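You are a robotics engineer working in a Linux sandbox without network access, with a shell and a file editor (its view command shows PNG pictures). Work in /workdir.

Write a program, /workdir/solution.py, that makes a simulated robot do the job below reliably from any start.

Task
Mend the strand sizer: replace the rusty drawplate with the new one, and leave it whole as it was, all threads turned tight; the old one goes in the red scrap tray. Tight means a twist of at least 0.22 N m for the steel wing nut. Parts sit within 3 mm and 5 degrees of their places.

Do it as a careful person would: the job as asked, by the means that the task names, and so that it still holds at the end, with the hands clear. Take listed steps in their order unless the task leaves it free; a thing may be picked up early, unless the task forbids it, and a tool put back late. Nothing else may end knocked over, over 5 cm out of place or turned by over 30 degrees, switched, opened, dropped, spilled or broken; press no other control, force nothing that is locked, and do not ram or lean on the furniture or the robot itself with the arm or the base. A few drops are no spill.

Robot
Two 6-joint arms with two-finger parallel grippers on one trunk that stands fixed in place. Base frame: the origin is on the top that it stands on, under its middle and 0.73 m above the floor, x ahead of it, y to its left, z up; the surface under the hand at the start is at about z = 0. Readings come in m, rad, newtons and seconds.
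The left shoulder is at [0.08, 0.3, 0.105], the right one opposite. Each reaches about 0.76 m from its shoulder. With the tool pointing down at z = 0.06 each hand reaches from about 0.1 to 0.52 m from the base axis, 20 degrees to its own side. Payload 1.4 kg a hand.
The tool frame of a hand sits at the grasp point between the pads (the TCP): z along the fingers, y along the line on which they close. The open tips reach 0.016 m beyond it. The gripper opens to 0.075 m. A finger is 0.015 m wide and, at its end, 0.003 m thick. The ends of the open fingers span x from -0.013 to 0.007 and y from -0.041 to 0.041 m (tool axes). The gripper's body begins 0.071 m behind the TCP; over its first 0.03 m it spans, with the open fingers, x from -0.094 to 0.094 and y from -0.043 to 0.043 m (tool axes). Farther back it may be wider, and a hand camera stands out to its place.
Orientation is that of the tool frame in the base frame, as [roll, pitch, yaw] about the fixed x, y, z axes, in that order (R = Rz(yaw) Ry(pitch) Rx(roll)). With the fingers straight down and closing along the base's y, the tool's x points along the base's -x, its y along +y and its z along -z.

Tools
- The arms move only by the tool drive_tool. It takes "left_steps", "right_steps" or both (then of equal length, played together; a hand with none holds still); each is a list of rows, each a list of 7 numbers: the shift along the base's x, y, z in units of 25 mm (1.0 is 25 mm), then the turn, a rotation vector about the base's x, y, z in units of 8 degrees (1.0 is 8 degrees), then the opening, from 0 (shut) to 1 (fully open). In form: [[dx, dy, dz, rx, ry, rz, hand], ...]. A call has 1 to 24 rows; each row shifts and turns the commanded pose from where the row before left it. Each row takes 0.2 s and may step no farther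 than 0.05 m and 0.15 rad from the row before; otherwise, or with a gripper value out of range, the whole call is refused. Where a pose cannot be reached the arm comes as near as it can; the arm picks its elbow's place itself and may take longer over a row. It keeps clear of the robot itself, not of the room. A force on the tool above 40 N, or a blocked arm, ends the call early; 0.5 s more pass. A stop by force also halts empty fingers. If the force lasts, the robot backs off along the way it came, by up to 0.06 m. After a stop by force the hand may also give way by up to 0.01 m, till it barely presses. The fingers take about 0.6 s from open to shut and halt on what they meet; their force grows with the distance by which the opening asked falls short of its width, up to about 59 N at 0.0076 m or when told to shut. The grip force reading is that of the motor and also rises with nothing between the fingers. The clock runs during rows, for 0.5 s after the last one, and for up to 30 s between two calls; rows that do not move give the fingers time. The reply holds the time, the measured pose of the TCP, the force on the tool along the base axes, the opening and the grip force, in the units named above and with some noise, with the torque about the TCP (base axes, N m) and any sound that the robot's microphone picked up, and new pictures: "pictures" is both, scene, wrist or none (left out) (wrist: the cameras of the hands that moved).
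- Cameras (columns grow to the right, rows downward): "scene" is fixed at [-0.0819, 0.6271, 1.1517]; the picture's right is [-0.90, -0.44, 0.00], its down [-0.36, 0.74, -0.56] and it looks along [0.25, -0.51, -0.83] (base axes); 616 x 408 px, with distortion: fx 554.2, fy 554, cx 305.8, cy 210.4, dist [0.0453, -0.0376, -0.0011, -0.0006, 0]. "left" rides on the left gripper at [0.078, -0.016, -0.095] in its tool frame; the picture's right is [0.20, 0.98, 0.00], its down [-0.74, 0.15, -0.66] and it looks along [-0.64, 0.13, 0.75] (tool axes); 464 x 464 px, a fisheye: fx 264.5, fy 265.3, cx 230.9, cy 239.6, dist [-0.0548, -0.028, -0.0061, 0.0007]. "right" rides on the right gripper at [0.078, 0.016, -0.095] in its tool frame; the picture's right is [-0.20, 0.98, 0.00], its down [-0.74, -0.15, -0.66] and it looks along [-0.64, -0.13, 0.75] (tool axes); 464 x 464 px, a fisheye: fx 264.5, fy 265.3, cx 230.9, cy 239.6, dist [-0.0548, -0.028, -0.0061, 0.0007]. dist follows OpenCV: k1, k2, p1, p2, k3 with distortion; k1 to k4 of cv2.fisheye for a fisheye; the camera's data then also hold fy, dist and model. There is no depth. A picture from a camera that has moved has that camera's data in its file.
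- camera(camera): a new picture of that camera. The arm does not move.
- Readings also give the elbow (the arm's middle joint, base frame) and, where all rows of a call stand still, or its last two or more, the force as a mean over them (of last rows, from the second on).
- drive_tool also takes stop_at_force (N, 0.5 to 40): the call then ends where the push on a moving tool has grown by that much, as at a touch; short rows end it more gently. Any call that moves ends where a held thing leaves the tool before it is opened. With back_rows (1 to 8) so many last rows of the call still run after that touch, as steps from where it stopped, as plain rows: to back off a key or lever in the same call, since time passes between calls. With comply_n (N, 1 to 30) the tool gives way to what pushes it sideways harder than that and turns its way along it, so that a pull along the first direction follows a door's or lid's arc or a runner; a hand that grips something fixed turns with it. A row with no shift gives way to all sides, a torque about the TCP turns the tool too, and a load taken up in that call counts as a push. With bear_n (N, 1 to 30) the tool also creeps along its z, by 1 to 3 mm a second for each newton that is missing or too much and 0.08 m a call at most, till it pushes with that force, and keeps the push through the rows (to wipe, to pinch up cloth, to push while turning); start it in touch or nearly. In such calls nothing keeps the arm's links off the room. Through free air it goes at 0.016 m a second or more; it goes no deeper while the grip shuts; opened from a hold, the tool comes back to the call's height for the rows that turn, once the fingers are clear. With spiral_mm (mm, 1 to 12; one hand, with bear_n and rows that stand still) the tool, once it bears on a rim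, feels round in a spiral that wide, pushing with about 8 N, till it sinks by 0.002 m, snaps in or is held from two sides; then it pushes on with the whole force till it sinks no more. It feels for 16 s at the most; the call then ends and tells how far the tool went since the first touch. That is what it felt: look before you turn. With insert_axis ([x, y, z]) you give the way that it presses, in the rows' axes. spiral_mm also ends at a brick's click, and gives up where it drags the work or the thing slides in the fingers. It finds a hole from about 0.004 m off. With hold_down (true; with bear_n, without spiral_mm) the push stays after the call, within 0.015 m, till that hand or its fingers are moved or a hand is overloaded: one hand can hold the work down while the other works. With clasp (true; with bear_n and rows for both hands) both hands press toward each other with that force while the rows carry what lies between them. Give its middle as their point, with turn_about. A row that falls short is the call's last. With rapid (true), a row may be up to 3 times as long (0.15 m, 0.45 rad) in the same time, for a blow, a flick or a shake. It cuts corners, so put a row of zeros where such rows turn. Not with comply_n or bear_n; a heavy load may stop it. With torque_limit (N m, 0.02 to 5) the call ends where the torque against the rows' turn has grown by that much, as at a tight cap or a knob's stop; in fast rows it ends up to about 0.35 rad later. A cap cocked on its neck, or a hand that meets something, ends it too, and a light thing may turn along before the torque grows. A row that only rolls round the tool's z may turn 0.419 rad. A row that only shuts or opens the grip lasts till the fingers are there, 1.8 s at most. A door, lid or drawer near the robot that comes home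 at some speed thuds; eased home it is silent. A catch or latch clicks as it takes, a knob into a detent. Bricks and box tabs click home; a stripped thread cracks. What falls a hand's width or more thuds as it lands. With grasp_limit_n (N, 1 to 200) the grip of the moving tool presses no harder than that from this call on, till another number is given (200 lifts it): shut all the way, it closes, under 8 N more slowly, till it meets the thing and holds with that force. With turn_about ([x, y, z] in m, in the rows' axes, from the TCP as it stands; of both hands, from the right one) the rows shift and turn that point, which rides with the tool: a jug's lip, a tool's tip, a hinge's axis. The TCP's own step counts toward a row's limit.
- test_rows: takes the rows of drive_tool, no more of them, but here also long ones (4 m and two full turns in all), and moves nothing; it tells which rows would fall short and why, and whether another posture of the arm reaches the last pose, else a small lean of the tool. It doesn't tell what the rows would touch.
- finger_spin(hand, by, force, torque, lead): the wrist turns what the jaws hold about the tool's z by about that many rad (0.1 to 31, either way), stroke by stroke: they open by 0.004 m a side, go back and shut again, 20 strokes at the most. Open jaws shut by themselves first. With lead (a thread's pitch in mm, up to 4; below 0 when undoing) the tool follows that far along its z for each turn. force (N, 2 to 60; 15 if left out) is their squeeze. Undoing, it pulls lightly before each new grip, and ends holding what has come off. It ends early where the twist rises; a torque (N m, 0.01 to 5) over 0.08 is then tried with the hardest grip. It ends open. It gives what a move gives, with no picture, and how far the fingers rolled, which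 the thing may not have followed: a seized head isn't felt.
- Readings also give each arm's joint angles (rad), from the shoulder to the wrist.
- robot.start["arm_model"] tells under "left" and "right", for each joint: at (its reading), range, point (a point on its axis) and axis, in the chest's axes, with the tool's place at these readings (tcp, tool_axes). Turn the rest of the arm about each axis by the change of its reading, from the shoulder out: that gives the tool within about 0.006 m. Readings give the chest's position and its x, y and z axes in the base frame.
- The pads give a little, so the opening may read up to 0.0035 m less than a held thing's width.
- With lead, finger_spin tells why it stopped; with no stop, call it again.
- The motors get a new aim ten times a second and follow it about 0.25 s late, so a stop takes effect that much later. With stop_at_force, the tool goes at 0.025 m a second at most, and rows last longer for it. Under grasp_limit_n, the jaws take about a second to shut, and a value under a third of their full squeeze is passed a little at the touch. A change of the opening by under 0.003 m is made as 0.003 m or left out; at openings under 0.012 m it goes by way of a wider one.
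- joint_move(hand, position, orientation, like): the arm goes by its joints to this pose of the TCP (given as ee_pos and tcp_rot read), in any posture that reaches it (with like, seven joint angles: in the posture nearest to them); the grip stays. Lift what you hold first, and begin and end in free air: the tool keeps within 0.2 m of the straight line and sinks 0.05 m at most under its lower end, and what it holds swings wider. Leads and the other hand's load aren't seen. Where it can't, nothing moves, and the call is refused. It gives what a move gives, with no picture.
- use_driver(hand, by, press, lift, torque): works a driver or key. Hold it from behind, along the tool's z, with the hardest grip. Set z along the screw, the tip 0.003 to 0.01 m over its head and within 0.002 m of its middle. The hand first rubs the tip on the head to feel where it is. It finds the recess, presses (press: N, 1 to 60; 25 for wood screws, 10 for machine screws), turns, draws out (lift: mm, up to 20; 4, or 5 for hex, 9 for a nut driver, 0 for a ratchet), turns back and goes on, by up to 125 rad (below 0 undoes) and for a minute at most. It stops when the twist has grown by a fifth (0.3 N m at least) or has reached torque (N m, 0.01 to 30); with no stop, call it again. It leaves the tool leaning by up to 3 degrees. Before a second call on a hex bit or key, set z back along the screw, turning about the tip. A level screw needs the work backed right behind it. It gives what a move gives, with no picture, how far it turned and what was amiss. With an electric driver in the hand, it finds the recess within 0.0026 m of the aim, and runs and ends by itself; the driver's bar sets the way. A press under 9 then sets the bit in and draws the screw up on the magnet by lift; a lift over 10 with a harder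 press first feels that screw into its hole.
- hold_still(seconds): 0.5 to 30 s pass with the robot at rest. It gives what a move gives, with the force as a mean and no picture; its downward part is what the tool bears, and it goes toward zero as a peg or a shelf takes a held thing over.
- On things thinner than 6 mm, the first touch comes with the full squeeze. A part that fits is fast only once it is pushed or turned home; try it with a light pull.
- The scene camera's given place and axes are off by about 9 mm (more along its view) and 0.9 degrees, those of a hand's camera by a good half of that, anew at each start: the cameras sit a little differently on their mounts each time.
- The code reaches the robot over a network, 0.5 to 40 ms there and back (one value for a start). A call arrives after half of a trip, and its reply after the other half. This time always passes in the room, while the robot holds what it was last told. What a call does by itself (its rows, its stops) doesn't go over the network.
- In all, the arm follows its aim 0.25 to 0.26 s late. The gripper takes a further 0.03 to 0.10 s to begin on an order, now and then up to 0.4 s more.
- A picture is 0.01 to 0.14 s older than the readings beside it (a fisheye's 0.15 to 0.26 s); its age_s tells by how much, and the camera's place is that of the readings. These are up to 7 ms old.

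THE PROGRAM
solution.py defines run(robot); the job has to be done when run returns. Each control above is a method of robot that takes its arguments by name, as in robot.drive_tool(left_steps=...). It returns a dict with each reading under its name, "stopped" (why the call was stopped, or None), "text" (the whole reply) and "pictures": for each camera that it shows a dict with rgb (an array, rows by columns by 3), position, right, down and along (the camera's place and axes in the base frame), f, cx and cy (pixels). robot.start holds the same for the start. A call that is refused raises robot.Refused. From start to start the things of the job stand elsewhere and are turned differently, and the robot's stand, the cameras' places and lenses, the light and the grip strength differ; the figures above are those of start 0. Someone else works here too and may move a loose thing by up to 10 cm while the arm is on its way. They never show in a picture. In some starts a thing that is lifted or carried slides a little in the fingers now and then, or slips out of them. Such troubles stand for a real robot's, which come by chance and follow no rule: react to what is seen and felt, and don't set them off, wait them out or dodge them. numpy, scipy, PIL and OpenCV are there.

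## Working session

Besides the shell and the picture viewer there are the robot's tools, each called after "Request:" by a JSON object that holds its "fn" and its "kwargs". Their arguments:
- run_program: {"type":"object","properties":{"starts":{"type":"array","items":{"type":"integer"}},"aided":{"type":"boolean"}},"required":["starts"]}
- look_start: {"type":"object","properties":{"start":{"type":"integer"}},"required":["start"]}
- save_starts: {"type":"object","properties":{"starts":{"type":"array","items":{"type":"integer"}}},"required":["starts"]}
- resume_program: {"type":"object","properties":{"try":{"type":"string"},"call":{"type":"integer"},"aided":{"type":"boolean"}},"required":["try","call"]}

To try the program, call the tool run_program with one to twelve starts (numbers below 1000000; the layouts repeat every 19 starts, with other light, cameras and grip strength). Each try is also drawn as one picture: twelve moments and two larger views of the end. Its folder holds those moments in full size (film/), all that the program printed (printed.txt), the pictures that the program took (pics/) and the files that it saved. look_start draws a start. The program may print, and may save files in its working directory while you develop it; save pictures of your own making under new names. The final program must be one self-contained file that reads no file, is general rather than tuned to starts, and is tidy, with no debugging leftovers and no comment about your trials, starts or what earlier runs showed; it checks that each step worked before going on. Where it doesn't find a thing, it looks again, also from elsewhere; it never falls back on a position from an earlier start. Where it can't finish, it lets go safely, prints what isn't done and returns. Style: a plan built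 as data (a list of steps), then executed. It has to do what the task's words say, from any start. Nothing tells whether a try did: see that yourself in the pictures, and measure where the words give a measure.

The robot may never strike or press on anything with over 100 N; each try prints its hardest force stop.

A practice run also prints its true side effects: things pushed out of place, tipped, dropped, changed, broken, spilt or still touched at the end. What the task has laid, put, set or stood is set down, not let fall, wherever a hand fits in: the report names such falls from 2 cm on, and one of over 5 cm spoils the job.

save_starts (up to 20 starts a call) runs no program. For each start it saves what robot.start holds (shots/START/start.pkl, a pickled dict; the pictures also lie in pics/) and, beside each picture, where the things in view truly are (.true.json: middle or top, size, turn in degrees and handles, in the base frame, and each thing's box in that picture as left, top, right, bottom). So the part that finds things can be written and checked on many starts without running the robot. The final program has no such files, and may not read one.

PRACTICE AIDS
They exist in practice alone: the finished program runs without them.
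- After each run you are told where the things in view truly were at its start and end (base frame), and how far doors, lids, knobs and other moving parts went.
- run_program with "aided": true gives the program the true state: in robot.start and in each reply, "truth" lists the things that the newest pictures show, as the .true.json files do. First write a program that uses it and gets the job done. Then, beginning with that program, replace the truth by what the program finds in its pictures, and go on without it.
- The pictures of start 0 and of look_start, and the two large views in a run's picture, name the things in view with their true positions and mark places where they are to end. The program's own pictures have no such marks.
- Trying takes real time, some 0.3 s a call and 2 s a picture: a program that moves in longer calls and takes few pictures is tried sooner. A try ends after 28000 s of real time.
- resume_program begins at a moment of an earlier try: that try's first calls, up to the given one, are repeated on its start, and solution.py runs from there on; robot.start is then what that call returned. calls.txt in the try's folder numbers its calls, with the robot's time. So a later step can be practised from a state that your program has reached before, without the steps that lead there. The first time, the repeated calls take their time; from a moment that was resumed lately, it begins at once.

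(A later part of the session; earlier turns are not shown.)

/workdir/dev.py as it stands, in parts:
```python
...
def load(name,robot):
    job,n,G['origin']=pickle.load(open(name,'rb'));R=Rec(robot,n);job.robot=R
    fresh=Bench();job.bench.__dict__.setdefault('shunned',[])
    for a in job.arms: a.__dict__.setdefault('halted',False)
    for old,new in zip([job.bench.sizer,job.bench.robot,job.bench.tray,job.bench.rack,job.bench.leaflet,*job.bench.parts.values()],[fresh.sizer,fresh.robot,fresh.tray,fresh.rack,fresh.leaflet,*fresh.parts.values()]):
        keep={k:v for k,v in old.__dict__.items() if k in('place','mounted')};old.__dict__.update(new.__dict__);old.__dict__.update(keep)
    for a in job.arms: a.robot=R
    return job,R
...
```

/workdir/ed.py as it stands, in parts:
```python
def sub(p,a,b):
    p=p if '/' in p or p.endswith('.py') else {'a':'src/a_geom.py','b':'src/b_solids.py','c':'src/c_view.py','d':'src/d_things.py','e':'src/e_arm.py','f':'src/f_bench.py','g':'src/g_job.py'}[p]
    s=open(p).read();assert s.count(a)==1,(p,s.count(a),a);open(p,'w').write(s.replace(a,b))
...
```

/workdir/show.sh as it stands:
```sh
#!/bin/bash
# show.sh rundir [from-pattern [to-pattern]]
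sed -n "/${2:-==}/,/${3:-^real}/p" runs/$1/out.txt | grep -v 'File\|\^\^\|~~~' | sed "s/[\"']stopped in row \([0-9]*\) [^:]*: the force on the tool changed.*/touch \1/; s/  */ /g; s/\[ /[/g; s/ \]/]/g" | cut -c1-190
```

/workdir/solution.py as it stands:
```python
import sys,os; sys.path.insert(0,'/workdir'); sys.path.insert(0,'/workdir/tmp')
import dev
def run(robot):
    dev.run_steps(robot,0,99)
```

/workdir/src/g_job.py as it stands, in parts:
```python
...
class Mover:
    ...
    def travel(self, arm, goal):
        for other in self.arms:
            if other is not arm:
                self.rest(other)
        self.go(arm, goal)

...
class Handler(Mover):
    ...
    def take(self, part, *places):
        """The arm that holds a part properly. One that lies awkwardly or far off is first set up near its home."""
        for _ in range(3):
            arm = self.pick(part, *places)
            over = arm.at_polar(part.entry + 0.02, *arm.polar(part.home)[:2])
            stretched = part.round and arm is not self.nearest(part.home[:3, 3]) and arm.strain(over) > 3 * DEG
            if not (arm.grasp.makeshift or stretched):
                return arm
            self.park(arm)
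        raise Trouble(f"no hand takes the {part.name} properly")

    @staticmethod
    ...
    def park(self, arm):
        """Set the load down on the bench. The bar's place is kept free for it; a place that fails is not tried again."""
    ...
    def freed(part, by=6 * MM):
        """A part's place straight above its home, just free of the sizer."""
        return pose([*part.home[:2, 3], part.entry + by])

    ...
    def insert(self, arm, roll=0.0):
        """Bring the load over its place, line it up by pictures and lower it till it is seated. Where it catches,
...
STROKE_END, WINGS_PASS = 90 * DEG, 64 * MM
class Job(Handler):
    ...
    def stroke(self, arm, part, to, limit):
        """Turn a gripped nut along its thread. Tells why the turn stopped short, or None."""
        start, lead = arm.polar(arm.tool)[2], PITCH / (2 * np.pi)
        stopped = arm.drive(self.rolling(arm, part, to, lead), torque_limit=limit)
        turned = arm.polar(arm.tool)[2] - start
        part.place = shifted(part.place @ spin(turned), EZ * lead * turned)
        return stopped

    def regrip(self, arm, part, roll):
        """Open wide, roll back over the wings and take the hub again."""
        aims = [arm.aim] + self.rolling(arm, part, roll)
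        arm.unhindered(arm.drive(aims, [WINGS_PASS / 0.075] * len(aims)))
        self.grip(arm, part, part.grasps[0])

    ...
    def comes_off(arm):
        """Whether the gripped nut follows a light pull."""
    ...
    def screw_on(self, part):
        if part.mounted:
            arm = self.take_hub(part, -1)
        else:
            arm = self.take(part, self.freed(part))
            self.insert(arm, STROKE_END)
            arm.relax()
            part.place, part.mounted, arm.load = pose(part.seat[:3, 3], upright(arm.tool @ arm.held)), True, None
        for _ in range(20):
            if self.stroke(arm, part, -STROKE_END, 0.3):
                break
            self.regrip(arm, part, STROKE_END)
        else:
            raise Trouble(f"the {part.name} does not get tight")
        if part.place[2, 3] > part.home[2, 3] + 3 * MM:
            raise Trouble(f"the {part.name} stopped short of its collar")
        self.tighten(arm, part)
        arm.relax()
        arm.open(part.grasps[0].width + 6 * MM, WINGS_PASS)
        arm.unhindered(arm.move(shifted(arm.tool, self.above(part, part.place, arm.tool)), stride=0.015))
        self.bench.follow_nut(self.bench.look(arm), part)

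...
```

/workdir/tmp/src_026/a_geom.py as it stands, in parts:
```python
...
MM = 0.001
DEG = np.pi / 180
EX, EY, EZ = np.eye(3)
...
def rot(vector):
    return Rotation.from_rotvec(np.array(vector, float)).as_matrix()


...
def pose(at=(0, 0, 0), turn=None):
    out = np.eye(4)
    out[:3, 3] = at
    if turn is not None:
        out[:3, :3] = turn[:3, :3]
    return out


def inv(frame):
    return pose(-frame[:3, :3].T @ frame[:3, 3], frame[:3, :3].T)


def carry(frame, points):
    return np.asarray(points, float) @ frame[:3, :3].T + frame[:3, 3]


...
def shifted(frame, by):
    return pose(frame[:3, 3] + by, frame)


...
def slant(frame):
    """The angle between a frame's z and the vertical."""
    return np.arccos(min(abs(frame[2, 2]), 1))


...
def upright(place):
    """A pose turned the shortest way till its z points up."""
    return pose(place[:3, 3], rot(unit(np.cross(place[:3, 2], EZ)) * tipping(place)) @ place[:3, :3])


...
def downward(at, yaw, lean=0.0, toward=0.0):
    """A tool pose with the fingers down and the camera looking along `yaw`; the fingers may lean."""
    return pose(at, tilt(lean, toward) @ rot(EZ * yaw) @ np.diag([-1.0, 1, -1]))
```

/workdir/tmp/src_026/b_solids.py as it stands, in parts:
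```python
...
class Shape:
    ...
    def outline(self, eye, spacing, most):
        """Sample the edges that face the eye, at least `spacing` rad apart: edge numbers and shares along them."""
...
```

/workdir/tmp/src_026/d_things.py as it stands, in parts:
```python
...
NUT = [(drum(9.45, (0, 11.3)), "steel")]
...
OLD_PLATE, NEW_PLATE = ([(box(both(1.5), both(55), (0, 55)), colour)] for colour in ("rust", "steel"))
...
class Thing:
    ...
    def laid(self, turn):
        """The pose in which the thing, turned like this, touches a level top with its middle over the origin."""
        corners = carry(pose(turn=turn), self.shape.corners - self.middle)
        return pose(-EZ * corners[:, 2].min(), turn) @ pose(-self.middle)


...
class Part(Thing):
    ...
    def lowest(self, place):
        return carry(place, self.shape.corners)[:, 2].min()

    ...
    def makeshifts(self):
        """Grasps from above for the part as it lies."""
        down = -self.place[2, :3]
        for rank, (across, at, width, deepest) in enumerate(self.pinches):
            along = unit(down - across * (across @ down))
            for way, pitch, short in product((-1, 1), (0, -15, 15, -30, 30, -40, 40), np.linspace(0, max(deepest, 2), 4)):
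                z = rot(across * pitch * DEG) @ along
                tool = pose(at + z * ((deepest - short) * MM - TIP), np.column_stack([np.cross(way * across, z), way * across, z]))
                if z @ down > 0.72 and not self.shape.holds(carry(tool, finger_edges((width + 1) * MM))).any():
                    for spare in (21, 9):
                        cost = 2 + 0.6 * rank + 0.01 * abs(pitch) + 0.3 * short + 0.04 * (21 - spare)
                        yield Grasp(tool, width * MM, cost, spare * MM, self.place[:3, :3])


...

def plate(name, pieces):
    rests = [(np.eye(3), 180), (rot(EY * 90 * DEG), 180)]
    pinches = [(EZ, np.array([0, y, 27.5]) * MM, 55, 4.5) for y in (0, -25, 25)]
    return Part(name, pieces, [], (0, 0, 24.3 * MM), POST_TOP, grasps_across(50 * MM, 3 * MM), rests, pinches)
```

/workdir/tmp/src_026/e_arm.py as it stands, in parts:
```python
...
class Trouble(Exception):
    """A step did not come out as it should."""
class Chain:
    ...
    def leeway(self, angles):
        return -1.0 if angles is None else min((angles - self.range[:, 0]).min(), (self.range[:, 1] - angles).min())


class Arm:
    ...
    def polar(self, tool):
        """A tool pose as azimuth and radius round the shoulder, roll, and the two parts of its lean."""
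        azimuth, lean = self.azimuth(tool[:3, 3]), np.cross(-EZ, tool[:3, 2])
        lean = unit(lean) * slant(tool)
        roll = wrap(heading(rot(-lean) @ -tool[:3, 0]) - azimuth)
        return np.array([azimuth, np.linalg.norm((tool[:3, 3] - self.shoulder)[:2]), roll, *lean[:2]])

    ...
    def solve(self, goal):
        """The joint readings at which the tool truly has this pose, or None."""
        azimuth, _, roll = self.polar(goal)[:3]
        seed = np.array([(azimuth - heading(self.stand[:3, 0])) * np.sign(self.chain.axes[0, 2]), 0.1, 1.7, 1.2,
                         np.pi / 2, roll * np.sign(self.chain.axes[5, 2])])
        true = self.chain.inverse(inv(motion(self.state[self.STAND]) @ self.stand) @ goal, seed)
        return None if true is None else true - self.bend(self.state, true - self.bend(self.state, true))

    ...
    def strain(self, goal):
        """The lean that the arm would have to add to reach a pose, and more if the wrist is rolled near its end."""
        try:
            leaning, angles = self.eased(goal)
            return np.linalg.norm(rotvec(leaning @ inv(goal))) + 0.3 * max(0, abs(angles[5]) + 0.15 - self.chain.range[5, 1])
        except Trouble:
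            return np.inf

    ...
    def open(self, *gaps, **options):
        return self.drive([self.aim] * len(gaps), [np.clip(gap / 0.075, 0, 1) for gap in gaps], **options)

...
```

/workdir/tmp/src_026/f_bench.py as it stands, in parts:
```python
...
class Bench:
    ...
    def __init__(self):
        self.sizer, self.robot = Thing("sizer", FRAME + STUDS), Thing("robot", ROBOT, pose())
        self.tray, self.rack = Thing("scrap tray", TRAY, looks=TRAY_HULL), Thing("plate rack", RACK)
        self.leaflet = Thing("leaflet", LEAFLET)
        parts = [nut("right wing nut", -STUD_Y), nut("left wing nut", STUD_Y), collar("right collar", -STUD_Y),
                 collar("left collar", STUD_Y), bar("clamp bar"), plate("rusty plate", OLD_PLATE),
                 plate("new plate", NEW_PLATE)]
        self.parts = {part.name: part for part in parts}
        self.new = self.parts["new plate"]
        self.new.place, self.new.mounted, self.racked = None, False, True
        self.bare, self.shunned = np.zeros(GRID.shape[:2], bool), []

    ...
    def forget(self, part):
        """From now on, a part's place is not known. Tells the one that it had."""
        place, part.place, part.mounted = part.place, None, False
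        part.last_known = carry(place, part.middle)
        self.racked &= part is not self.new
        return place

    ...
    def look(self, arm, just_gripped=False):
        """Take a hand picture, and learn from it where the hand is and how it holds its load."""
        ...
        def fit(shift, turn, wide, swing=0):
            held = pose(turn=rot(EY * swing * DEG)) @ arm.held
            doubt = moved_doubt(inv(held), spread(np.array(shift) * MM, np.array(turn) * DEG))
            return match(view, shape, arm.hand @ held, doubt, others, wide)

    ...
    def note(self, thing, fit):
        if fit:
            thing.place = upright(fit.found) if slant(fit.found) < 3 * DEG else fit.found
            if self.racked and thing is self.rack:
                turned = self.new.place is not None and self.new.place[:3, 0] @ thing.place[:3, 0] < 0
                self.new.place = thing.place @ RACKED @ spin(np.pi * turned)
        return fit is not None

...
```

```bash
cd /workdir; for s in 98 99; do echo "=== $s"; ./show.sh 024_start$s "== 7" | grep -v "^ go\|oddities\|^ look" | head -40; done; cat runs/024_start98/solution.py; ls runs | grep 022; grep -h "DROP" runs/022*/out.txt | grep -i plate
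```

```text
=== 98
== 7 put_on new plate call 258 t=454.2 real 1320
 choose #258 t=454.2 new plate right [0. 0. 50.] w 3/24 makeshift 0.00 lean 0 roll 87
 follow #264 t=468.0 new plate True [-0.84 -251.76 6.01 -0. 0. 0.01]
 settle #264 t=468.0 miss 1.2 tool [-1.27 -251.17 87.11] roll 87 lag [-0.3 -0.2 -0.1] F [-0.2 0.4 -0.3] Tz -0.00 gap 24.2
 follow #266 t=470.1 new plate True [-1.01 -251.17 6.16 -0. -0. -0.15]
 settle #267 t=471.4 miss 0.6 tool [-0.55 -251.26 56.39] roll 87 lag [-0.2 -0.4 0.3] F [0.2 0.3 1.] Tz 0.01 gap 24.2
 grip #268 t=472.5 tool [-0.65 -250.97 56.29] roll 87 lag [-0.3 -0.1 0.2] F [0.2 0.3 0.4] Tz -0.04 gap 2.0
 felt 1 held [-0.31 0.48 50.28] change [-0.28 0.6 -0.14 -0.8 0.55 0.19] at [-0.31 -250.42 30.43 -0.68 0.29 0.02]
 truth [('drawplate', 1, -250, 58, -90.0, 0)]
 lift #270 t=474.0 tool [0.09 -250.93 80.7] roll 87 lag [0.5 -0.1 -1.3] F [-0.6 -0.7 -2.] Tz -0.00 gap 2.0
 felt 1 held [-1.06 0.61 50.77] change [-0.13 0.75 -0.48 2.59 -0.87 -0.46] at [-16.67 2.11 88.19 2.45 2.27 -1.66]
 truth [('drawplate', -15, 2, 108, -92.0, 4)]
 settle #280 t=487.5 miss 12.2 tool [-10.58 0.5 137.77] roll 30 lag [-14.7 3.2 0.7] F [-5.99 3.51 4.5] Tz -0.43 gap 2.0
 felt True held [-1.2 0.98 50.77] change [-0.37 0.15 -0.01 -0.02 0.34 -0.35] at [-16.33 1.21 86.84 0.71 3.78 -1.84]
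 truth [('drawplate', -14, 2, 107, -92.0, 5)]
 settle #286 t=491.7 miss 13.8 tool [-11.98 0.01 135.96] roll 30 lag [-16.2 2.6 4.2] F [-6.29 3.61 14.8] Tz -0.49 gap 2.0
 lower #288 t=493.8 above 1.9 tool [-13.46 -6.72 128.66] roll 30 lag [-17.9 -5.7 6.5] F [-5.7 0.41 16.] Tz -0.42 gap 2.3
 felt 1 held [-1.59 0.68 50.95] change [0.3 0.38 -0.19 1.61 -0.51 -0.52] at [-11.87 -5.56 98.66 0.86 1.29 -0.81]
 truth [('drawplate', -2, 1, 120, -89.0, 12)]
 settle #295 t=501.6 miss 9.4 tool [10.43 1.76 137.98] roll 36 lag [12.1 0.2 0.] F [-0.1 -1.7 -1.7] Tz -0.02 gap 2.0
 felt False held [-1.59 0.68 50.95] change [0. 0. 0. 0. 0. 0.] at [10.77 0.47 87.02 0.07 -1.8 0.55]
 truth [('drawplate', 18, 7, 108, -87.0, 11)]
 settle #301 t=507.9 miss 10.0 tool [11.02 1.24 134.86] roll 36 lag [12.7 -1.1 0.] F [0.4 0.1 -0.4] Tz 0.03 gap 2.0
 ! 302 [touch 6
 lower #302 t=509.6 above 4.0 tool [10.81 1.8 130.9] roll 36 lag [0. 0. 0.] F [-1. -1.8 -1.2] Tz 0.01 gap 2.0
 felt False held [-1.59 0.68 50.95] change [0. 0. 0. 0. 0. 0.] at [18.88 1.03 105.57 0.2 -3.46 0.78]
 truth [('drawplate', 19, 7, 126, -87.0, 11)]
 settle #308 t=516.8 miss 0.7 tool [1.3 2.58 137.32] roll 34 lag [-0.1 0.3 -1.6] F [0.7 0.2 -1.5] Tz -0.02 gap 2.0
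 felt False held [-1.59 0.68 50.95] change [0. 0. 0. 0. 0. 0.] at [0.46 1.42 86.24 0.03 -0.15 -0.04]
 truth [('drawplate', 1, 7, 106, -89.0, 11)]
 settle #311 t=519.8 miss 0.4 tool [1.16 3.11 135.17] roll 34 lag [-0.1 1.2 -0.7] F [0.5 1.3 -0.3] Tz 0.02 gap 2.0
 ! 313 [touch 4
 lower #313 t=522.0 above 2.6 tool [0.67 2.02 129.59] roll 34 lag [0. 0. 0.] F [1.1 1.8 3.2] Tz 0.03 gap 2.0
 felt False held [-1.59 0.68 50.95] change [0. 0. 0. 0. 0. 0.] at [0.23 1.71 88.12 0.52 -0.31 -0.12]
 truth [('drawplate', 1, 8, 108, -89.0, 11)]
 settle #316 t=525.2 miss 0.8 tool [1.39 0.27 138.54] roll 34 lag [0.4 1.1 -0.9] F [-0.8 -0.8 -1.4] Tz -0.02 gap 2.0
 felt False held [-1.59 0.68 50.95] change [0. 0. 0. 0. 0. 0.] at [-0.71 -0.31 87.57 0.09 0.25 -0.05]
 truth [('drawplate', 0, 6, 108, -89.0, 11)]
 settle #318 t=527.2 miss 0.6 tool [1.26 0.34 134.88] roll 34 lag [0.4 1.7 -1.] F [0.5 2.3 0.1] Tz -0.03 gap 2.0
 ! 319 [touch 5
=== 99
== 7 put_on new plate call 256 t=423.7 real 1236
 choose #256 t=423.7 new plate right [0. 0. 50.] w 3/24 makeshift 0.00 lean 0 roll 74
 follow #262 t=436.8 new plate True [-1.17 -249.78 5.99 -0. -0. 0.02]
 settle #262 t=436.8 miss 1.9 tool [-2.9 -250.43 86.74] roll 74 lag [-1.6 -0.6 0.] F [0.12 1.1 0.5] Tz -0.01 gap 23.8
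 follow #264 t=439.0 new plate True [-1.12 -249.24 6.53 -0. -0. 0.2]
 settle #266 t=440.8 miss 0.6 tool [-0.69 -249.42 56.25] roll 74 lag [-0.4 -0.4 -0.8] F [0. 0.1 0.1] Tz 0.01 gap 23.8
 grip #267 t=442.1 tool [-0.39 -249.22 56.16] roll 74 lag [-0.1 -0.2 -0.9] F [-1.6 0.02 0.2] Tz -0.00 gap 2.0
 ! 268 ['stopped in row 4 (right hand): the held thing left the tool; the commanded pose is now the meas']
Trouble: the new plate has slipped out of the fingers
 truth [('drawplate', 0, -251, 34, -90.0, 0)]
 seated #277 t=457.6 new plate True [-0.84 -251.27 6.47 -0. 0. 0.13]
 choose #277 t=457.6 new plate right [0. 0. 50.] w 3/24 makeshift 0.00 lean 0 roll -105
 follow #281 t=469.3 new plate True [-0.74 -251.14 5.47 -0. 0. -179.74]
 settle #282 t=470.5 miss 0.5 tool [-0.92 -251.42 85.64] roll -105 lag [-1.5 0.9 0.1] F [0.7 0.19 1.1] Tz -0.01 gap 24.0
 follow #284 t=472.1 new plate True [-0.53 -251.27 4.88 -0. -0. -179.63]
 settle #285 t=473.4 miss 0.6 tool [-0.67 -251.6 55.16] roll -105 lag [-0.4 -0.5 0.6] F [-0.2 0.2 0.3] Tz -0.01 gap 24.0
 grip #286 t=474.5 tool [-0.9 -251.98 53.9] roll -105 lag [-0.6 -0.9 -0.6] F [0.72 1.39 0.3] Tz -0.01 gap 2.0
 felt True held [0.76 0.31 49.02] change [0.07 0.12 0. -0.06 0.11 0.12] at [0.55 -250.86 30.66 0.44 0.08 -179.33]
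 truth [('drawplate', 1, -251, 60, -90.0, 0)]
 lift #288 t=476.1 tool [0.1 -251.44 79.68] roll -105 lag [0.5 -0.3 -0.8] F [0.99 -0.42 -0.9] Tz -0.00 gap 2.0
 felt 1 held [0.95 0.09 49.2] change [0.23 -0.19 -0.18 -0.25 0.31 -0.6] at [-1.58 1.02 88.44 0.43 0.35 -0.76]
 truth [('drawplate', 0, 0, 116, 90.0, 1)]
 settle #294 t=487.6 miss 0.6 tool [-0.42 0.39 136.01] roll 35 lag [0.2 0.2 -0.2] F [-1.45 -2.98 -2.6] Tz -0.02 gap 2.0
 felt 2 held [-0.42 -0.15 53.26] change [0.26 1.41 -4.05 0.35 -0.1 0.52] at [0.76 1.69 82.65 0.42 0.16 0.72]
 truth [('drawplate', 1, 0, 114, 90.0, 1)]
 settle #300 t=492.6 miss 0.3 tool [-0.47 -0.73 137.29] roll 34 lag [0.6 0.6 0.] F [0.82 1.59 -0.6] Tz -0.01 gap 2.0
 ! 302 [touch 4
 lower #302 t=494.7 above 0.5 tool [-0.36 -0.56 129.76] roll 34 lag [0. 0. 0.] F [-1.82 -1.27 -2.3] Tz -0.02 gap 2.0
 ! 303 [touch 5
 lower #303 t=496.9 above 25.9 tool [-0.21 4.23 103.49] roll 34 lag [0. 0. 0.] F [-2.32 -1.46 -1.2] Tz -0.02 gap 2.0
 felt False held [-0.42 -0.15 53.26] change [0. 0. 0. 0. 0. 0.] at [0.93 6.3 88.65 2.08 -0.66 0.26]
 truth [('drawplate', 0, -2, 125, 90.0, 23)]
 settle #306 t=501.5 miss 0.6 tool [-0.77 -0.33 140.55] roll 34 lag [-0.1 0.1 -0.9] F [1.34 2.28 -0.2] Tz -0.01 gap 2.0
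 felt False held [-0.42 -0.15 53.26] change [0. 0. 0. 0. 0. 0.] at [0.18 1.47 87.45 0.59 -0.31 0.25]
 truth [('drawplate', -1, -6, 123, 90.0, 25)]
 settle #309 t=504.9 miss 0.6 tool [-0.05 -0.56 137.38] roll 34 lag [0. -0.3 -0.6] F [-1.13 -1.98 -2.6] Tz 0.03 gap 2.0
 lower #311 t=506.7 above -0.9 tool [-0.3 -0.19 128.31] roll 34 lag [-0.3 0.1 -0.9] F [-0.63 -2.09 -1.8] Tz 0.02 gap 2.0
 ! 312 [touch 6
 lower #312 t=509.3 above 13.7 tool [-0.58 0.36 91.3] roll 34 lag [0. 0. 0.] F [-1.65 -3.28 1.5] Tz 0.05 gap 2.0
 felt False held [-0.42 -0.15 53.26] change [0. 0. 0. 0. 0. 0.] at [0.98 0.18 88.35 0.27 -0.4 0.07]
import sys,os; sys.path.insert(0,'/workdir')
import dev, drops
S={88:{1:'tip',3:'tip',6:'drop'},89:{2:'tip',4:'tip',8:'drop'},90:{1:'drop',5:'tip',9:'drop'},91:{3:'tip',5:'drop',11:'drop'},
   92:{1:'tip',4:'drop',6:'drop'},93:{2:'drop',3:'drop',5:'tip'},94:{2:'tip',4:'tip',12:'drop'},95:{1:'tip',6:'drop',10:'drop'},96:{3:'tip',5:'drop',8:'drop'},
   97:{1:'tip',2:'tip',5:'tip'},98:{3:'tip',4:'tip',5:'tip'},99:{2:'tip',8:'drop',12:'drop'}}
def run(robot):
    s=int(os.getcwd().split('start')[-1])
    dev.run_steps(robot,0,99,before=drops.hook(S[s],s) if S.get(s) else None)
022_start57
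022_start58
022_start59
022_start60
022_start61
022_start63
022_start64
022_start65
022_start68
022_start69
022_start70
022_start74
DROP {'part': 'new plate', 'scene': 300, 'views': [303, 305, 307, 310, 314], 'truth': {'name': 'new drawplate', 'centre': [0.197, -0.308, 0.017], 'size': [0.11, 0.003, 0.055], 'yaw': 85.0, 'tilt': 70, 'foot_top_z': [0.004, 0.029], 'at': [-0.033, -0.268, 0.017]}}
DROP {'part': 'rusty plate', 'scene': 297, 'views': [300, 302, 304, 307, 309, 311], 'truth': {'name': 'rusty drawplate', 'centre': [0.274, 0.333, 0.005], 'size': [0.11, 0.003, 0.055], 'yaw': -88.0, 'tilt': 90, 'foot_top_z': [0.004, 0.007], 'at': [-0.006, 0.273, 0.005]}}
DROP {'part': 'new plate', 'scene': 331, 'views': [334, 336, 338, 341, 343, 345], 'truth': {'name': 'new drawplate', 'centre': [0.21, -0.086, 0.004], 'size': [0.11, 0.003, 0.055], 'yaw': -60.0, 'tilt': 90, 'foot_top_z': [0.0, 0.009], 'at': [-0.07, -0.146, 0.004]}}
DROP {'part': 'new plate', 'scene': 305, 'views': [308, 310, 312, 315, 317, 319], 'truth': {'name': 'new drawplate', 'centre': [0.149, -0.046, 0.028], 'size': [0.11, 0.003, 0.055], 'yaw': 177.0, 'tilt': 96, 'foot_top_z': [0.024, 0.033], 'at': [-0.081, -0.006, 0.028]}}
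DROP {'part': 'new plate', 'scene': 306, 'views': [309, 311, 313, 316, 318, 320], 'truth': {'name': 'new drawplate', 'centre': [0.28, -0.24, 0.034], 'size': [0.11, 0.003, 0.055], 'yaw': -90.0, 'tilt': 0, 'foot_top_z': [0.006, 0.061], 'at': [0.0, -0.25, 0.034]}}
DROP {'part': 'rusty plate', 'scene': 286, 'views': [289, 291, 293, 298, 300, 302], 'truth': {'name': 'rusty drawplate', 'centre': [0.211, 0.146, 0.005], 'size': [0.11, 0.003, 0.055], 'yaw': 73.0, 'tilt': 90, 'foot_top_z': [0.004, 0.007], 'at': [0.031, 0.286, 0.005]}}
DROP {'part': 'new plate', 'scene': 323, 'views': [326, 328, 330, 333, 337], 'truth': {'name': 'new drawplate', 'centre': [0.183, -0.319, 0.019], 'size': [0.11, 0.003, 0.055], 'yaw': -146.0, 'tilt': 105, 'foot_top_z': [0.0, 0.038], 'at': [0.003, -0.179, 0.019]}}
DROP {'part': 'rusty plate', 'scene': 274, 'views': [277, 279, 281, 284, 286, 288], 'truth': {'name': 'rusty drawplate', 'centre': [0.19, -0.156, 0.052], 'size': [0.11, 0.003, 0.055], 'yaw': -90.0, 'tilt': 0, 'foot_top_z': [0.024, 0.079], 'at': [-0.04, -0.016, 0.052]}}
DROP {'part': 'new plate', 'scene': 307, 'views': [310, 312, 314, 317, 319, 322], 'truth': {'name': 'new drawplate', 'centre': [0.23, -0.297, 0.025], 'size': [0.11, 0.003, 0.055], 'yaw': -91.0, 'tilt': 90, 'foot_top_z': [0.022, 0.027], 'at': [0.0, -0.157, 0.025]}}
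DROP {'part': 'rusty plate', 'scene': 305, 'views': [308, 310, 312, 315, 318, 320], 'truth': {'name': 'rusty drawplate', 'centre': [0.206, 0.169, 0.001], 'size': [0.11, 0.003, 0.055], 'yaw': -97.0, 'tilt': 90, 'foot_top_z': [0.0, 0.003], 'at': [-0.074, 0.159, 0.001]}}
DROP {'part': 'new plate', 'scene': 340, 'views': [343, 345, 347, 350, 352, 354], 'truth': {'name': 'new drawplate', 'centre': [0.342, -0.143, 0.005], 'size': [0.11, 0.003, 0.055], 'yaw': -122.0, 'tilt': 90, 'foot_top_z': [0.0, 0.01], 'at': [0.062, -0.153, 0.005]}}
```

```bash
cd /workdir/tmp; export OMP_NUM_THREADS=1 OPENBLAS_NUM_THREADS=1; cat dd.py; sed -n 1,25p lost.py; cd /workdir; PYTHONPATH=tmp timeout 550 python3 tmp/ident.py "new plate"
```

```text
from z import *
import glob
def drops(run='022'):
    for d in sorted(glob.glob(f'/workdir/runs/{run}_start*')):
        for l in open(d+'/out.txt'):
            if l.startswith('DROP'):
                x=eval(l[5:]);x['dir']=d;x['s']=d.split('start')[-1]
                if x['truth'] and x['truth']['at'][2]<.11: yield x
def vw(x,n): return vload(f"{x['dir']}/views/{n:04d}.pkl")
def sv(x):
    d=pickle.load(open(f"{x['dir']}/views/scene{x['scene']:04d}.pkl",'rb'));v=View(d['shot']);v.pose,v.doubt=d['pose'],spread(2*MM,.1*DEG);v.d=d;return v
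if __name__=='__main__':
    ims=[]
    for x in drops():
        if not x['part'].endswith(sys.argv[1]): continue
        r=int(sys.argv[2]);z=int(sys.argv[3])
        for n in x['views'][3:5]:
            v=vw(x,n);ims.append(label(crop(canvas(v,z),v.project(carry(inv(v.pose),x['truth']['at'])),r,z),f"{x['s']}/{n} t{x['truth']['tilt']}"))
    sheet(ims,'tmp/a.png',int(sys.argv[4]))
from dd import *
import f_bench
from f_bench import *
def bench_of(v,part):
    b=Bench()
    for t in [b.sizer,b.tray,b.rack,b.leaflet,*b.parts.values()]: t.place=v.d['places'].get(t.name)
    for p in b.parts.values(): p.mounted=v.d['mounted'][p.name]
    b.robot.place=pose(-v.d['origin']);b.parts[part].place=None
    return b
def expected(self,view):
    """What each second pixel should show: the point, its colour, and whether it is well inside a surface."""
    pixels=np.stack(np.meshgrid(*[np.arange(0,n,2.0) for n in view.size]),-1)
    rays=view.rays(pixels.reshape(-1,2));seen=view.shows(pixels).ravel()
    things=view.blinds+[(t.shape,inv(view.pose)@t.place) for t in [self.robot,*self.things()]]
    depth,colour=np.full(len(rays),np.inf),np.full(len(rays),-1)
    for k in np.array_split(np.flatnonzero(seen),8): depth[k],colour[k]=cast(things,rays[k])
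    ways=rays@view.pose[:3,:3].T
    floor=view.pose[2,3]/np.maximum(-ways[:,2],1e-3)
    colour=np.where(seen&(floor<depth),len(COLOURS),colour);depth=np.minimum(depth,floor)
    points=view.pose[:3,3]+ways*depth[:,None]
    return points.reshape(*pixels.shape[:2],3),depth.reshape(pixels.shape[:2]),colour.reshape(pixels.shape[:2])
def oddities(self,view,part):
    points,depth,colour=expected(self,view)
    def inside(*names,by=2):
        m=np.isin(colour,[(COLOURS+['top']).index(n) for n in names]).astype(np.uint8);return cv2.erode(m,np.ones((2*by+1,2*by+1),np.uint8))>0Traceback (most recent call last):
  File "/workdir/tmp/ident.py", line 1, in <module>
    from dd import *
  File "/workdir/tmp/dd.py", line 1, in <module>
    from z import *
  File "/workdir/tmp/z.py", line 2, in <module>
    from dv import *
  File "/workdir/dv.py", line 3, in <module>
    from c_view import *
  File "/workdir/src/c_view.py", line 1, in <module>
    from b_solids import *  # dev
    ^^^^^^^^^^^^^^^^^^^^^^
  File "/workdir/src/b_solids.py", line 1, in <module>
    from a_geom import *  # dev
    ^^^^^^^^^^^^^^^^^^^^
  File "/workdir/src/a_geom.py", line 5, in <module>
    import cv2
ModuleNotFoundError: No module named 'cv2'
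```

```bash
cd /workdir; export OMP_NUM_THREADS=1 OPENBLAS_NUM_THREADS=1; timeout 550 python3 tmp/ident.py "new plate"; cp tmp/a.png tmp/s.png; python3 tmp/dd.py "new plate" 150 1 7
```

```text
57 new p t70 -/1097 2314/890 1611/738 2273/135 2959/908 | cand [16.  7.] tilt  71 yaw    3 err [ 0.9  1.  -4.2] merit 1.56 match 0.99 8s
59 new p t90 1565/344 1625/946 1496/0 525/1463 1071/384 1164/479 | cand [ 17. -35.] tilt  88 yaw  -27 err [-0.1 -0.8  1.9] merit 1.37 match 0.98 10s
60 new p t96 1700/714 2381/499 1826/106 2444/424 2332/516 1802/399 | cand [19. -3.] tilt  94 yaw -103 err [-0.  -0.9  0.8] merit 1.42 match 0.98 9s
61 new p t0 -/2977 -/4421 -/4164 -/0 -/894 -/941 | no candidate
68 new p t105 -/1522 3298/731 2910/713 3158/561 2832/319 | cand [ -6. -14.] tilt 105 yaw  -92 err [ 0.3 -0.   0.2] merit 1.37 match 0.83 7s
70 new p t90 1201/933 2757/1280 1004/579 3565/94 3654/464 3797/636 | cand [ 0. -5.] tilt  87 yaw    9 err [ 1.1 -0.4  0.1] merit 1.40 match 0.95 8s
74 new p t90 1273/720 1019/367 1121/463 967/540 1241/582 1401/582 | cand [-3. -6.] tilt  92 yaw  -93 err [ 0.1 -0.   0.7] merit 1.58 match 0.99 9s
```

```bash
cd /workdir; export OMP_NUM_THREADS=1 OPENBLAS_NUM_THREADS=1; cat tmp/dry.py; cat > tmp/meet.py <<'E'
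import sys; sys.path.insert(0,'/workdir')
from dv import *
from g_job import *
job,n,origin=pickle.load(open('runs/027_start126/ck7.pkl','rb'))
B=job.bench.robot.place
for lean in (40,45,50):
  print('lean',lean)
  for z in (0.14,0.17,0.2,0.23):
    row=[]
    for x in (0.14,0.18,0.22,0.26,0.3):
        out=[]
        for arm in job.arms:
            s=1 if arm.side=='right' else -1
            t=B@downward((x,-s*0.015,z),0,lean*DEG,s*np.pi/2)
            a=arm.solve(t);out.append(f'{np.degrees(arm.chain.leeway(a)):4.0f}')
        row.append(''.join(out))
    print(z,' |'.join(row))
arm=job.arms[1];t=B@downward((.22,-0.015,.2),0,45*DEG,np.pi/2);print(np.degrees(arm.solve(t)))
import glob
for d in ['027_start126','027_start127','027_start129','027_start131','027_start132','025_start106','025_start104','026_x']:
    try: job,n,origin=pickle.load(open(f'runs/{d}/ck7.pkl','rb'))
    except Exception as e: continue
    p=job.bench.new
    for arm in job.arms:
        print(d,origin,arm.side,[(round(g.tool[1,3]*1000),round(np.degrees(slant(g.tool))),round(np.degrees(max(arm.strain(job.freed(p,10*MM)@g.tool),arm.strain(p.home@g.tool))),1)) for g in p.grasps if abs(g.tool[1,3])>0.01 and abs(arm.polar(g.tool)[2])<1.6])
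E
python3 tmp/meet.py
```

```text
from grasps import *
import glob
def fresh(d):
    job,R=dev.load(d+'/end.pkl',Dummy());b=job.bench;f=Bench()
    for p,q in zip(b.parts.values(),f.parts.values()): p.place,p.mounted=q.place,q.mounted
    b.racked=True;b.new.place=b.rack.place@RACKED
    for a in job.arms: a.load=None
    kinematic(job);return job
def stub(job):
    b=job.bench;log=[]
    b.look=lambda arm,**k:None;b.follow=lambda v,t:True;b.seated=lambda *a:True
    def grip(arm,part,g): arm.gap=g.width;T=inv(g.tool);log.append(f'{arm.side[0]}{np.degrees(slant(arm.tool)):.0f}/{np.degrees(arm.polar(arm.tool)[2]):.0f}'+('M' if g.makeshift else ''))
    job.grip=grip
    def lower(arm,tool,beyond=0): arm.move(tool);return 0
    job.lower=lower
    old=job.go
    def go(arm,goal):
        c=job.route(arm,goal)[1]
        if c: log.append(f'CROWD{c*1000:.0f}')
        old(arm,goal)
    job.go=go
    for a in job.arms:
        def op(*gaps,a=a,**k): a.gap=gaps[-1]
        a.open=op
    return log
if __name__=='__main__':
  for d in sorted(glob.glob('/workdir/runs/025_start*'))[int(sys.argv[1])::2]:
    job=fresh(d);log=stub(job);t0=time.time();print(d[-3:],(-job.bench.robot.place[:2,3]*1000).round(),end=' ')
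    try:
        for step,name in PLAN[1:-1]:
            part=job.bench.parts[name]
            if step=='unscrew': part.place=part.seat@spin(1.);step='take_off'
            if step=='screw_on': arm=job.take(part,job.freed(part));job.insert(arm,STROKE_END);job.release(arm,part.seat);part.mounted=True
            else: getattr(job,step)(part)
            print(*log,*([(part.place[:2,3]*1000).round().astype(int)] if step=='take_off' else []),end=' | ');log.clear()
    except Trouble as e: print('TROUBLE',step,name,e,end='')
    print(f'{time.time()-t0:.0f}s',flush=True)
lean 40
0.14   47  47 |  52  50 |  51  48 |  49  45 |  46  42
0.17   47  44 |  46  43 |  44  41 |  42  38 |  39  35
0.2   41  37 |  39  36 |  38  34 |  35  32 |  32  28
0.23   34  31 |  33  29 |  31  27 |  28  25 |  25  21
lean 45
0.14   42  42 |  47  47 |  53  53 |  54  51 |  52  48
0.17   49  49 |  52  48 |  50  47 |  48  44 |  45  41
0.2   47  43 |  45  42 |  44  40 |  41  37 |  38  34
0.23   40  37 |  39  35 |  37  33 |  34  30 |  31  27
lean 50
0.14   38  37 |  43  43 |  49  49 |  49  47 |  47  45
0.17   44  44 |  49  49 |  52  49 |  49  47 |  47  45
0.2   51  49 |  52  48 |  50  46 |  47  43 |  44  40
0.23   46  43 |  45  41 |  43  39 |  41  37 |  37  33
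[ 37.55  -8.54 108.3   48.21  55.41  44.29]
027_start126 [ 0.23 -0.04  0.  ] left [(15, 10, np.float64(7.2)), (15, 5, np.float64(2.6)), (15, 0, np.float64(0.0)), (15, 5, np.float64(0.0)), (15, 10, np.float64(0.0)), (15, 15, np.float64(0.0))]
027_start126 [ 0.23 -0.04  0.  ] right [(-15, 10, np.float64(2.2)), (-15, 5, np.float64(0.0)), (-15, 0, np.float64(0.0)), (-15, 5, np.float64(0.0)), (-15, 10, np.float64(0.0)), (-15, 15, np.float64(0.0))]
027_start127 [ 0.23 -0.14  0.  ] left [(15, 10, np.float64(20.7)), (15, 5, np.float64(18.0)), (15, 0, np.float64(12.0)), (15, 5, np.float64(6.0)), (15, 10, np.float64(1.3)), (15, 15, np.float64(0.0))]
027_start127 [ 0.23 -0.14  0.  ] right [(-15, 10, np.float64(0.0)), (-15, 5, np.float64(0.0)), (-15, 0, np.float64(0.0)), (-15, 5, np.float64(0.0)), (-15, 10, np.float64(0.0)), (-15, 15, np.float64(0.0))]
027_start129 [ 0.23 -0.09  0.  ] left [(15, 10, np.float64(16.4)), (15, 5, np.float64(12.0)), (15, 0, np.float64(7.3)), (15, 5, np.float64(2.8)), (15, 10, np.float64(0.0)), (15, 15, np.float64(0.0))]
027_start129 [ 0.23 -0.09  0.  ] right [(-15, 10, np.float64(0.8)), (-15, 5, np.float64(0.0)), (-15, 0, np.float64(0.0)), (-15, 5, np.float64(0.0)), (-15, 10, np.float64(0.0)), (-15, 15, np.float64(0.0))]
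027_start131 [0.28 0.01 0.  ] left [(15, 10, np.float64(6.1)), (15, 5, np.float64(2.1)), (15, 0, np.float64(0.0)), (15, 5, np.float64(0.0)), (15, 10, np.float64(0.0)), (15, 15, np.float64(0.0))]
027_start131 [0.28 0.01 0.  ] right [(-15, 10, np.float64(9.4)), (-15, 5, np.float64(5.4)), (-15, 0, np.float64(1.5)), (-15, 5, np.float64(0.0)), (-15, 10, np.float64(0.0)), (-15, 15, np.float64(0.0))]
027_start132 [ 0.28 -0.04  0.  ] left [(15, 10, np.float64(11.2)), (15, 5, np.float64(6.9)), (15, 0, np.float64(2.8)), (15, 5, np.float64(0.0)), (15, 10, np.float64(0.0)), (15, 15, np.float64(0.0))]
027_start132 [ 0.28 -0.04  0.  ] right [(-15, 10, np.float64(3.3)), (-15, 5, np.float64(0.0)), (-15, 0, np.float64(0.0)), (-15, 5, np.float64(0.0)), (-15, 10, np.float64(0.0)), (-15, 15, np.float64(0.0))]
025_start106 [ 0.18 -0.14  0.  ] left [(15, 10, np.float64(20.9)), (15, 5, np.float64(18.0)), (15, 0, np.float64(12.0)), (15, 5, np.float64(6.0)), (15, 10, np.float64(0.9)), (15, 15, np.float64(0.0))]
025_start106 [ 0.18 -0.14  0.  ] right [(-15, 10, np.float64(0.0)), (-15, 5, np.float64(0.0)), (-15, 0, np.float64(0.0)), (-15, 5, np.float64(0.0)), (-15, 10, np.float64(0.0)), (-15, 15, np.float64(0.0))]
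```

```bash
cd /workdir; export OMP_NUM_THREADS=1 OPENBLAS_NUM_THREADS=1; python3 - <<'E'
from ed import *
# nut height anchored to the bench
sub('f','''            if self.racked and thing is self.rack:
                turned''','''            if thing.pieces is NUT and abs(thing.lowest(thing.place)) < 6 * MM:
                # A nut hardly shows how far off it is, but it lies on the bench.
                ray = carry(thing.place, thing.middle) - fit.outline.view.pose[:3, 3]
                thing.place = shifted(thing.place, -ray * thing.lowest(thing.place) / ray[2])
            if self.racked and thing is self.rack:
                turned''')
# thread check
sub('g','''            part.place, part.mounted, arm.load = pose(part.seat[:3, 3], upright(arm.tool @ arm.held)), True, None
        for _ in range(20):
            if self.stroke(arm, part, -STROKE_END, 0.3):
                break
            self.regrip(arm, part, STROKE_END)
''','''            part.place = pose(part.seat[:3, 3], upright(arm.tool @ arm.held))
        for _ in range(20):
            stopped = self.stroke(arm, part, -STROKE_END, 0.3)
            if arm.load and self.comes_off(arm):
                self.bench.forget(part)
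                raise Trouble(f"the {part.name} does not catch its thread")
            part.mounted, arm.load = True, None
            if stopped:
                break
            self.regrip(arm, part, STROKE_END)
''')
# plate pinches
sub('d','''def plate(name, pieces):
    rests = [(np.eye(3), 180), (rot(EY * 90 * DEG), 180)]
    pinches = [(EZ, np.array([0, y, 27.5]) * MM, 55, 4.5) for y in (0, -25, 25)]
''','''def plate(name, pieces, asides):
    rests = [(np.eye(3), 180), (rot(EY * 90 * DEG), 180)]
    pinches = [(EZ, np.array([0, y, 27.5]) * MM, 55, 4.5) for y in asides]
''')
sub('f','''plate("rusty plate", OLD_PLATE),
                 plate("new plate", NEW_PLATE)]''','''plate("rusty plate", OLD_PLATE, (0, -25, 25)),
                 plate("new plate", NEW_PLATE, (-38, 38, 0))]''')
sub('d','''        """Grasps from above for the part as it lies."""''','''        """Grasps from above for the part as it lies. The camera should be on the side where most of it is."""''')
sub('d','''                    for spare in (21, 9):
                        cost = 2 + 0.6 * rank + 0.01 * abs(pitch) + 0.3 * short + 0.04 * (21 - spare)
''','''                    averted = tool[:3, 0] @ (at - self.middle) > 15 * MM
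                    for spare in (21, 9):
                        cost = 2 + 0.6 * rank + averted + 0.01 * abs(pitch) + 0.3 * short + 0.04 * (21 - spare)
''')
sub('g','''            if not (arm.grasp.makeshift or stretched):
                return arm
            self.park(arm)
        raise Trouble(f"no hand takes the {part.name} properly")
''','''            if not (arm.grasp.makeshift or stretched):
                return arm
            if part.thin and arm.grasp.tool[1, 0] * arm.grasp.tool[1, 3] < -30 * MM and abs(arm.grasp.tool[1, 2]) < 0.3:
                self.hand_over(arm)
            else:
                self.park(arm)
        raise Trouble(f"no hand takes the {part.name} properly")

    def hand_over(self, giver):
        """Pass a plate, held by its edges at its far end, to the other hand, which takes it by its faces."""
        part, taker, base = giver.load, self.arms[giver is self.arms[0]], self.bench.robot.place
        tool = downward(MEETING, 0, 45 * DEG, (1 if giver.side == "right" else -1) * np.pi / 2)
        self.travel(giver, base @ tool @ pose(turn=rot(EY * np.arctan2(-giver.held[2, 1], giver.held[0, 1]).clip(0, 0))))
        self.bench.look(giver)
E
python3 - <<'E'
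import sys; sys.path.insert(0,'/workdir')
from dv import *
from d_things import *
p=plate('n',NEW_PLATE,(-38,38,0));p.place=p.laid(rot(EY*np.pi/2))
for g in sorted(p.makeshifts(),key=lambda g:g.makeshift)[:40:2]:
    print(round(g.makeshift,2),(g.tool[:3,3]*1000).round(1),g.tool[:3,0].round(2),g.tool[:3,2].round(2),(carry(inv(g.tool),p.middle)*1000).round(1))
E
```

```text
  File "<stdin>", line 49
    ''','''            if not (arm.grasp.makeshift or stretched):
        ^
SyntaxError: unterminated triple-quoted string literal (detected at line 62)
Traceback (most recent call last):
  File "<stdin>", line 4, in <module>
TypeError: plate() takes 2 positional arguments but 3 were given
```

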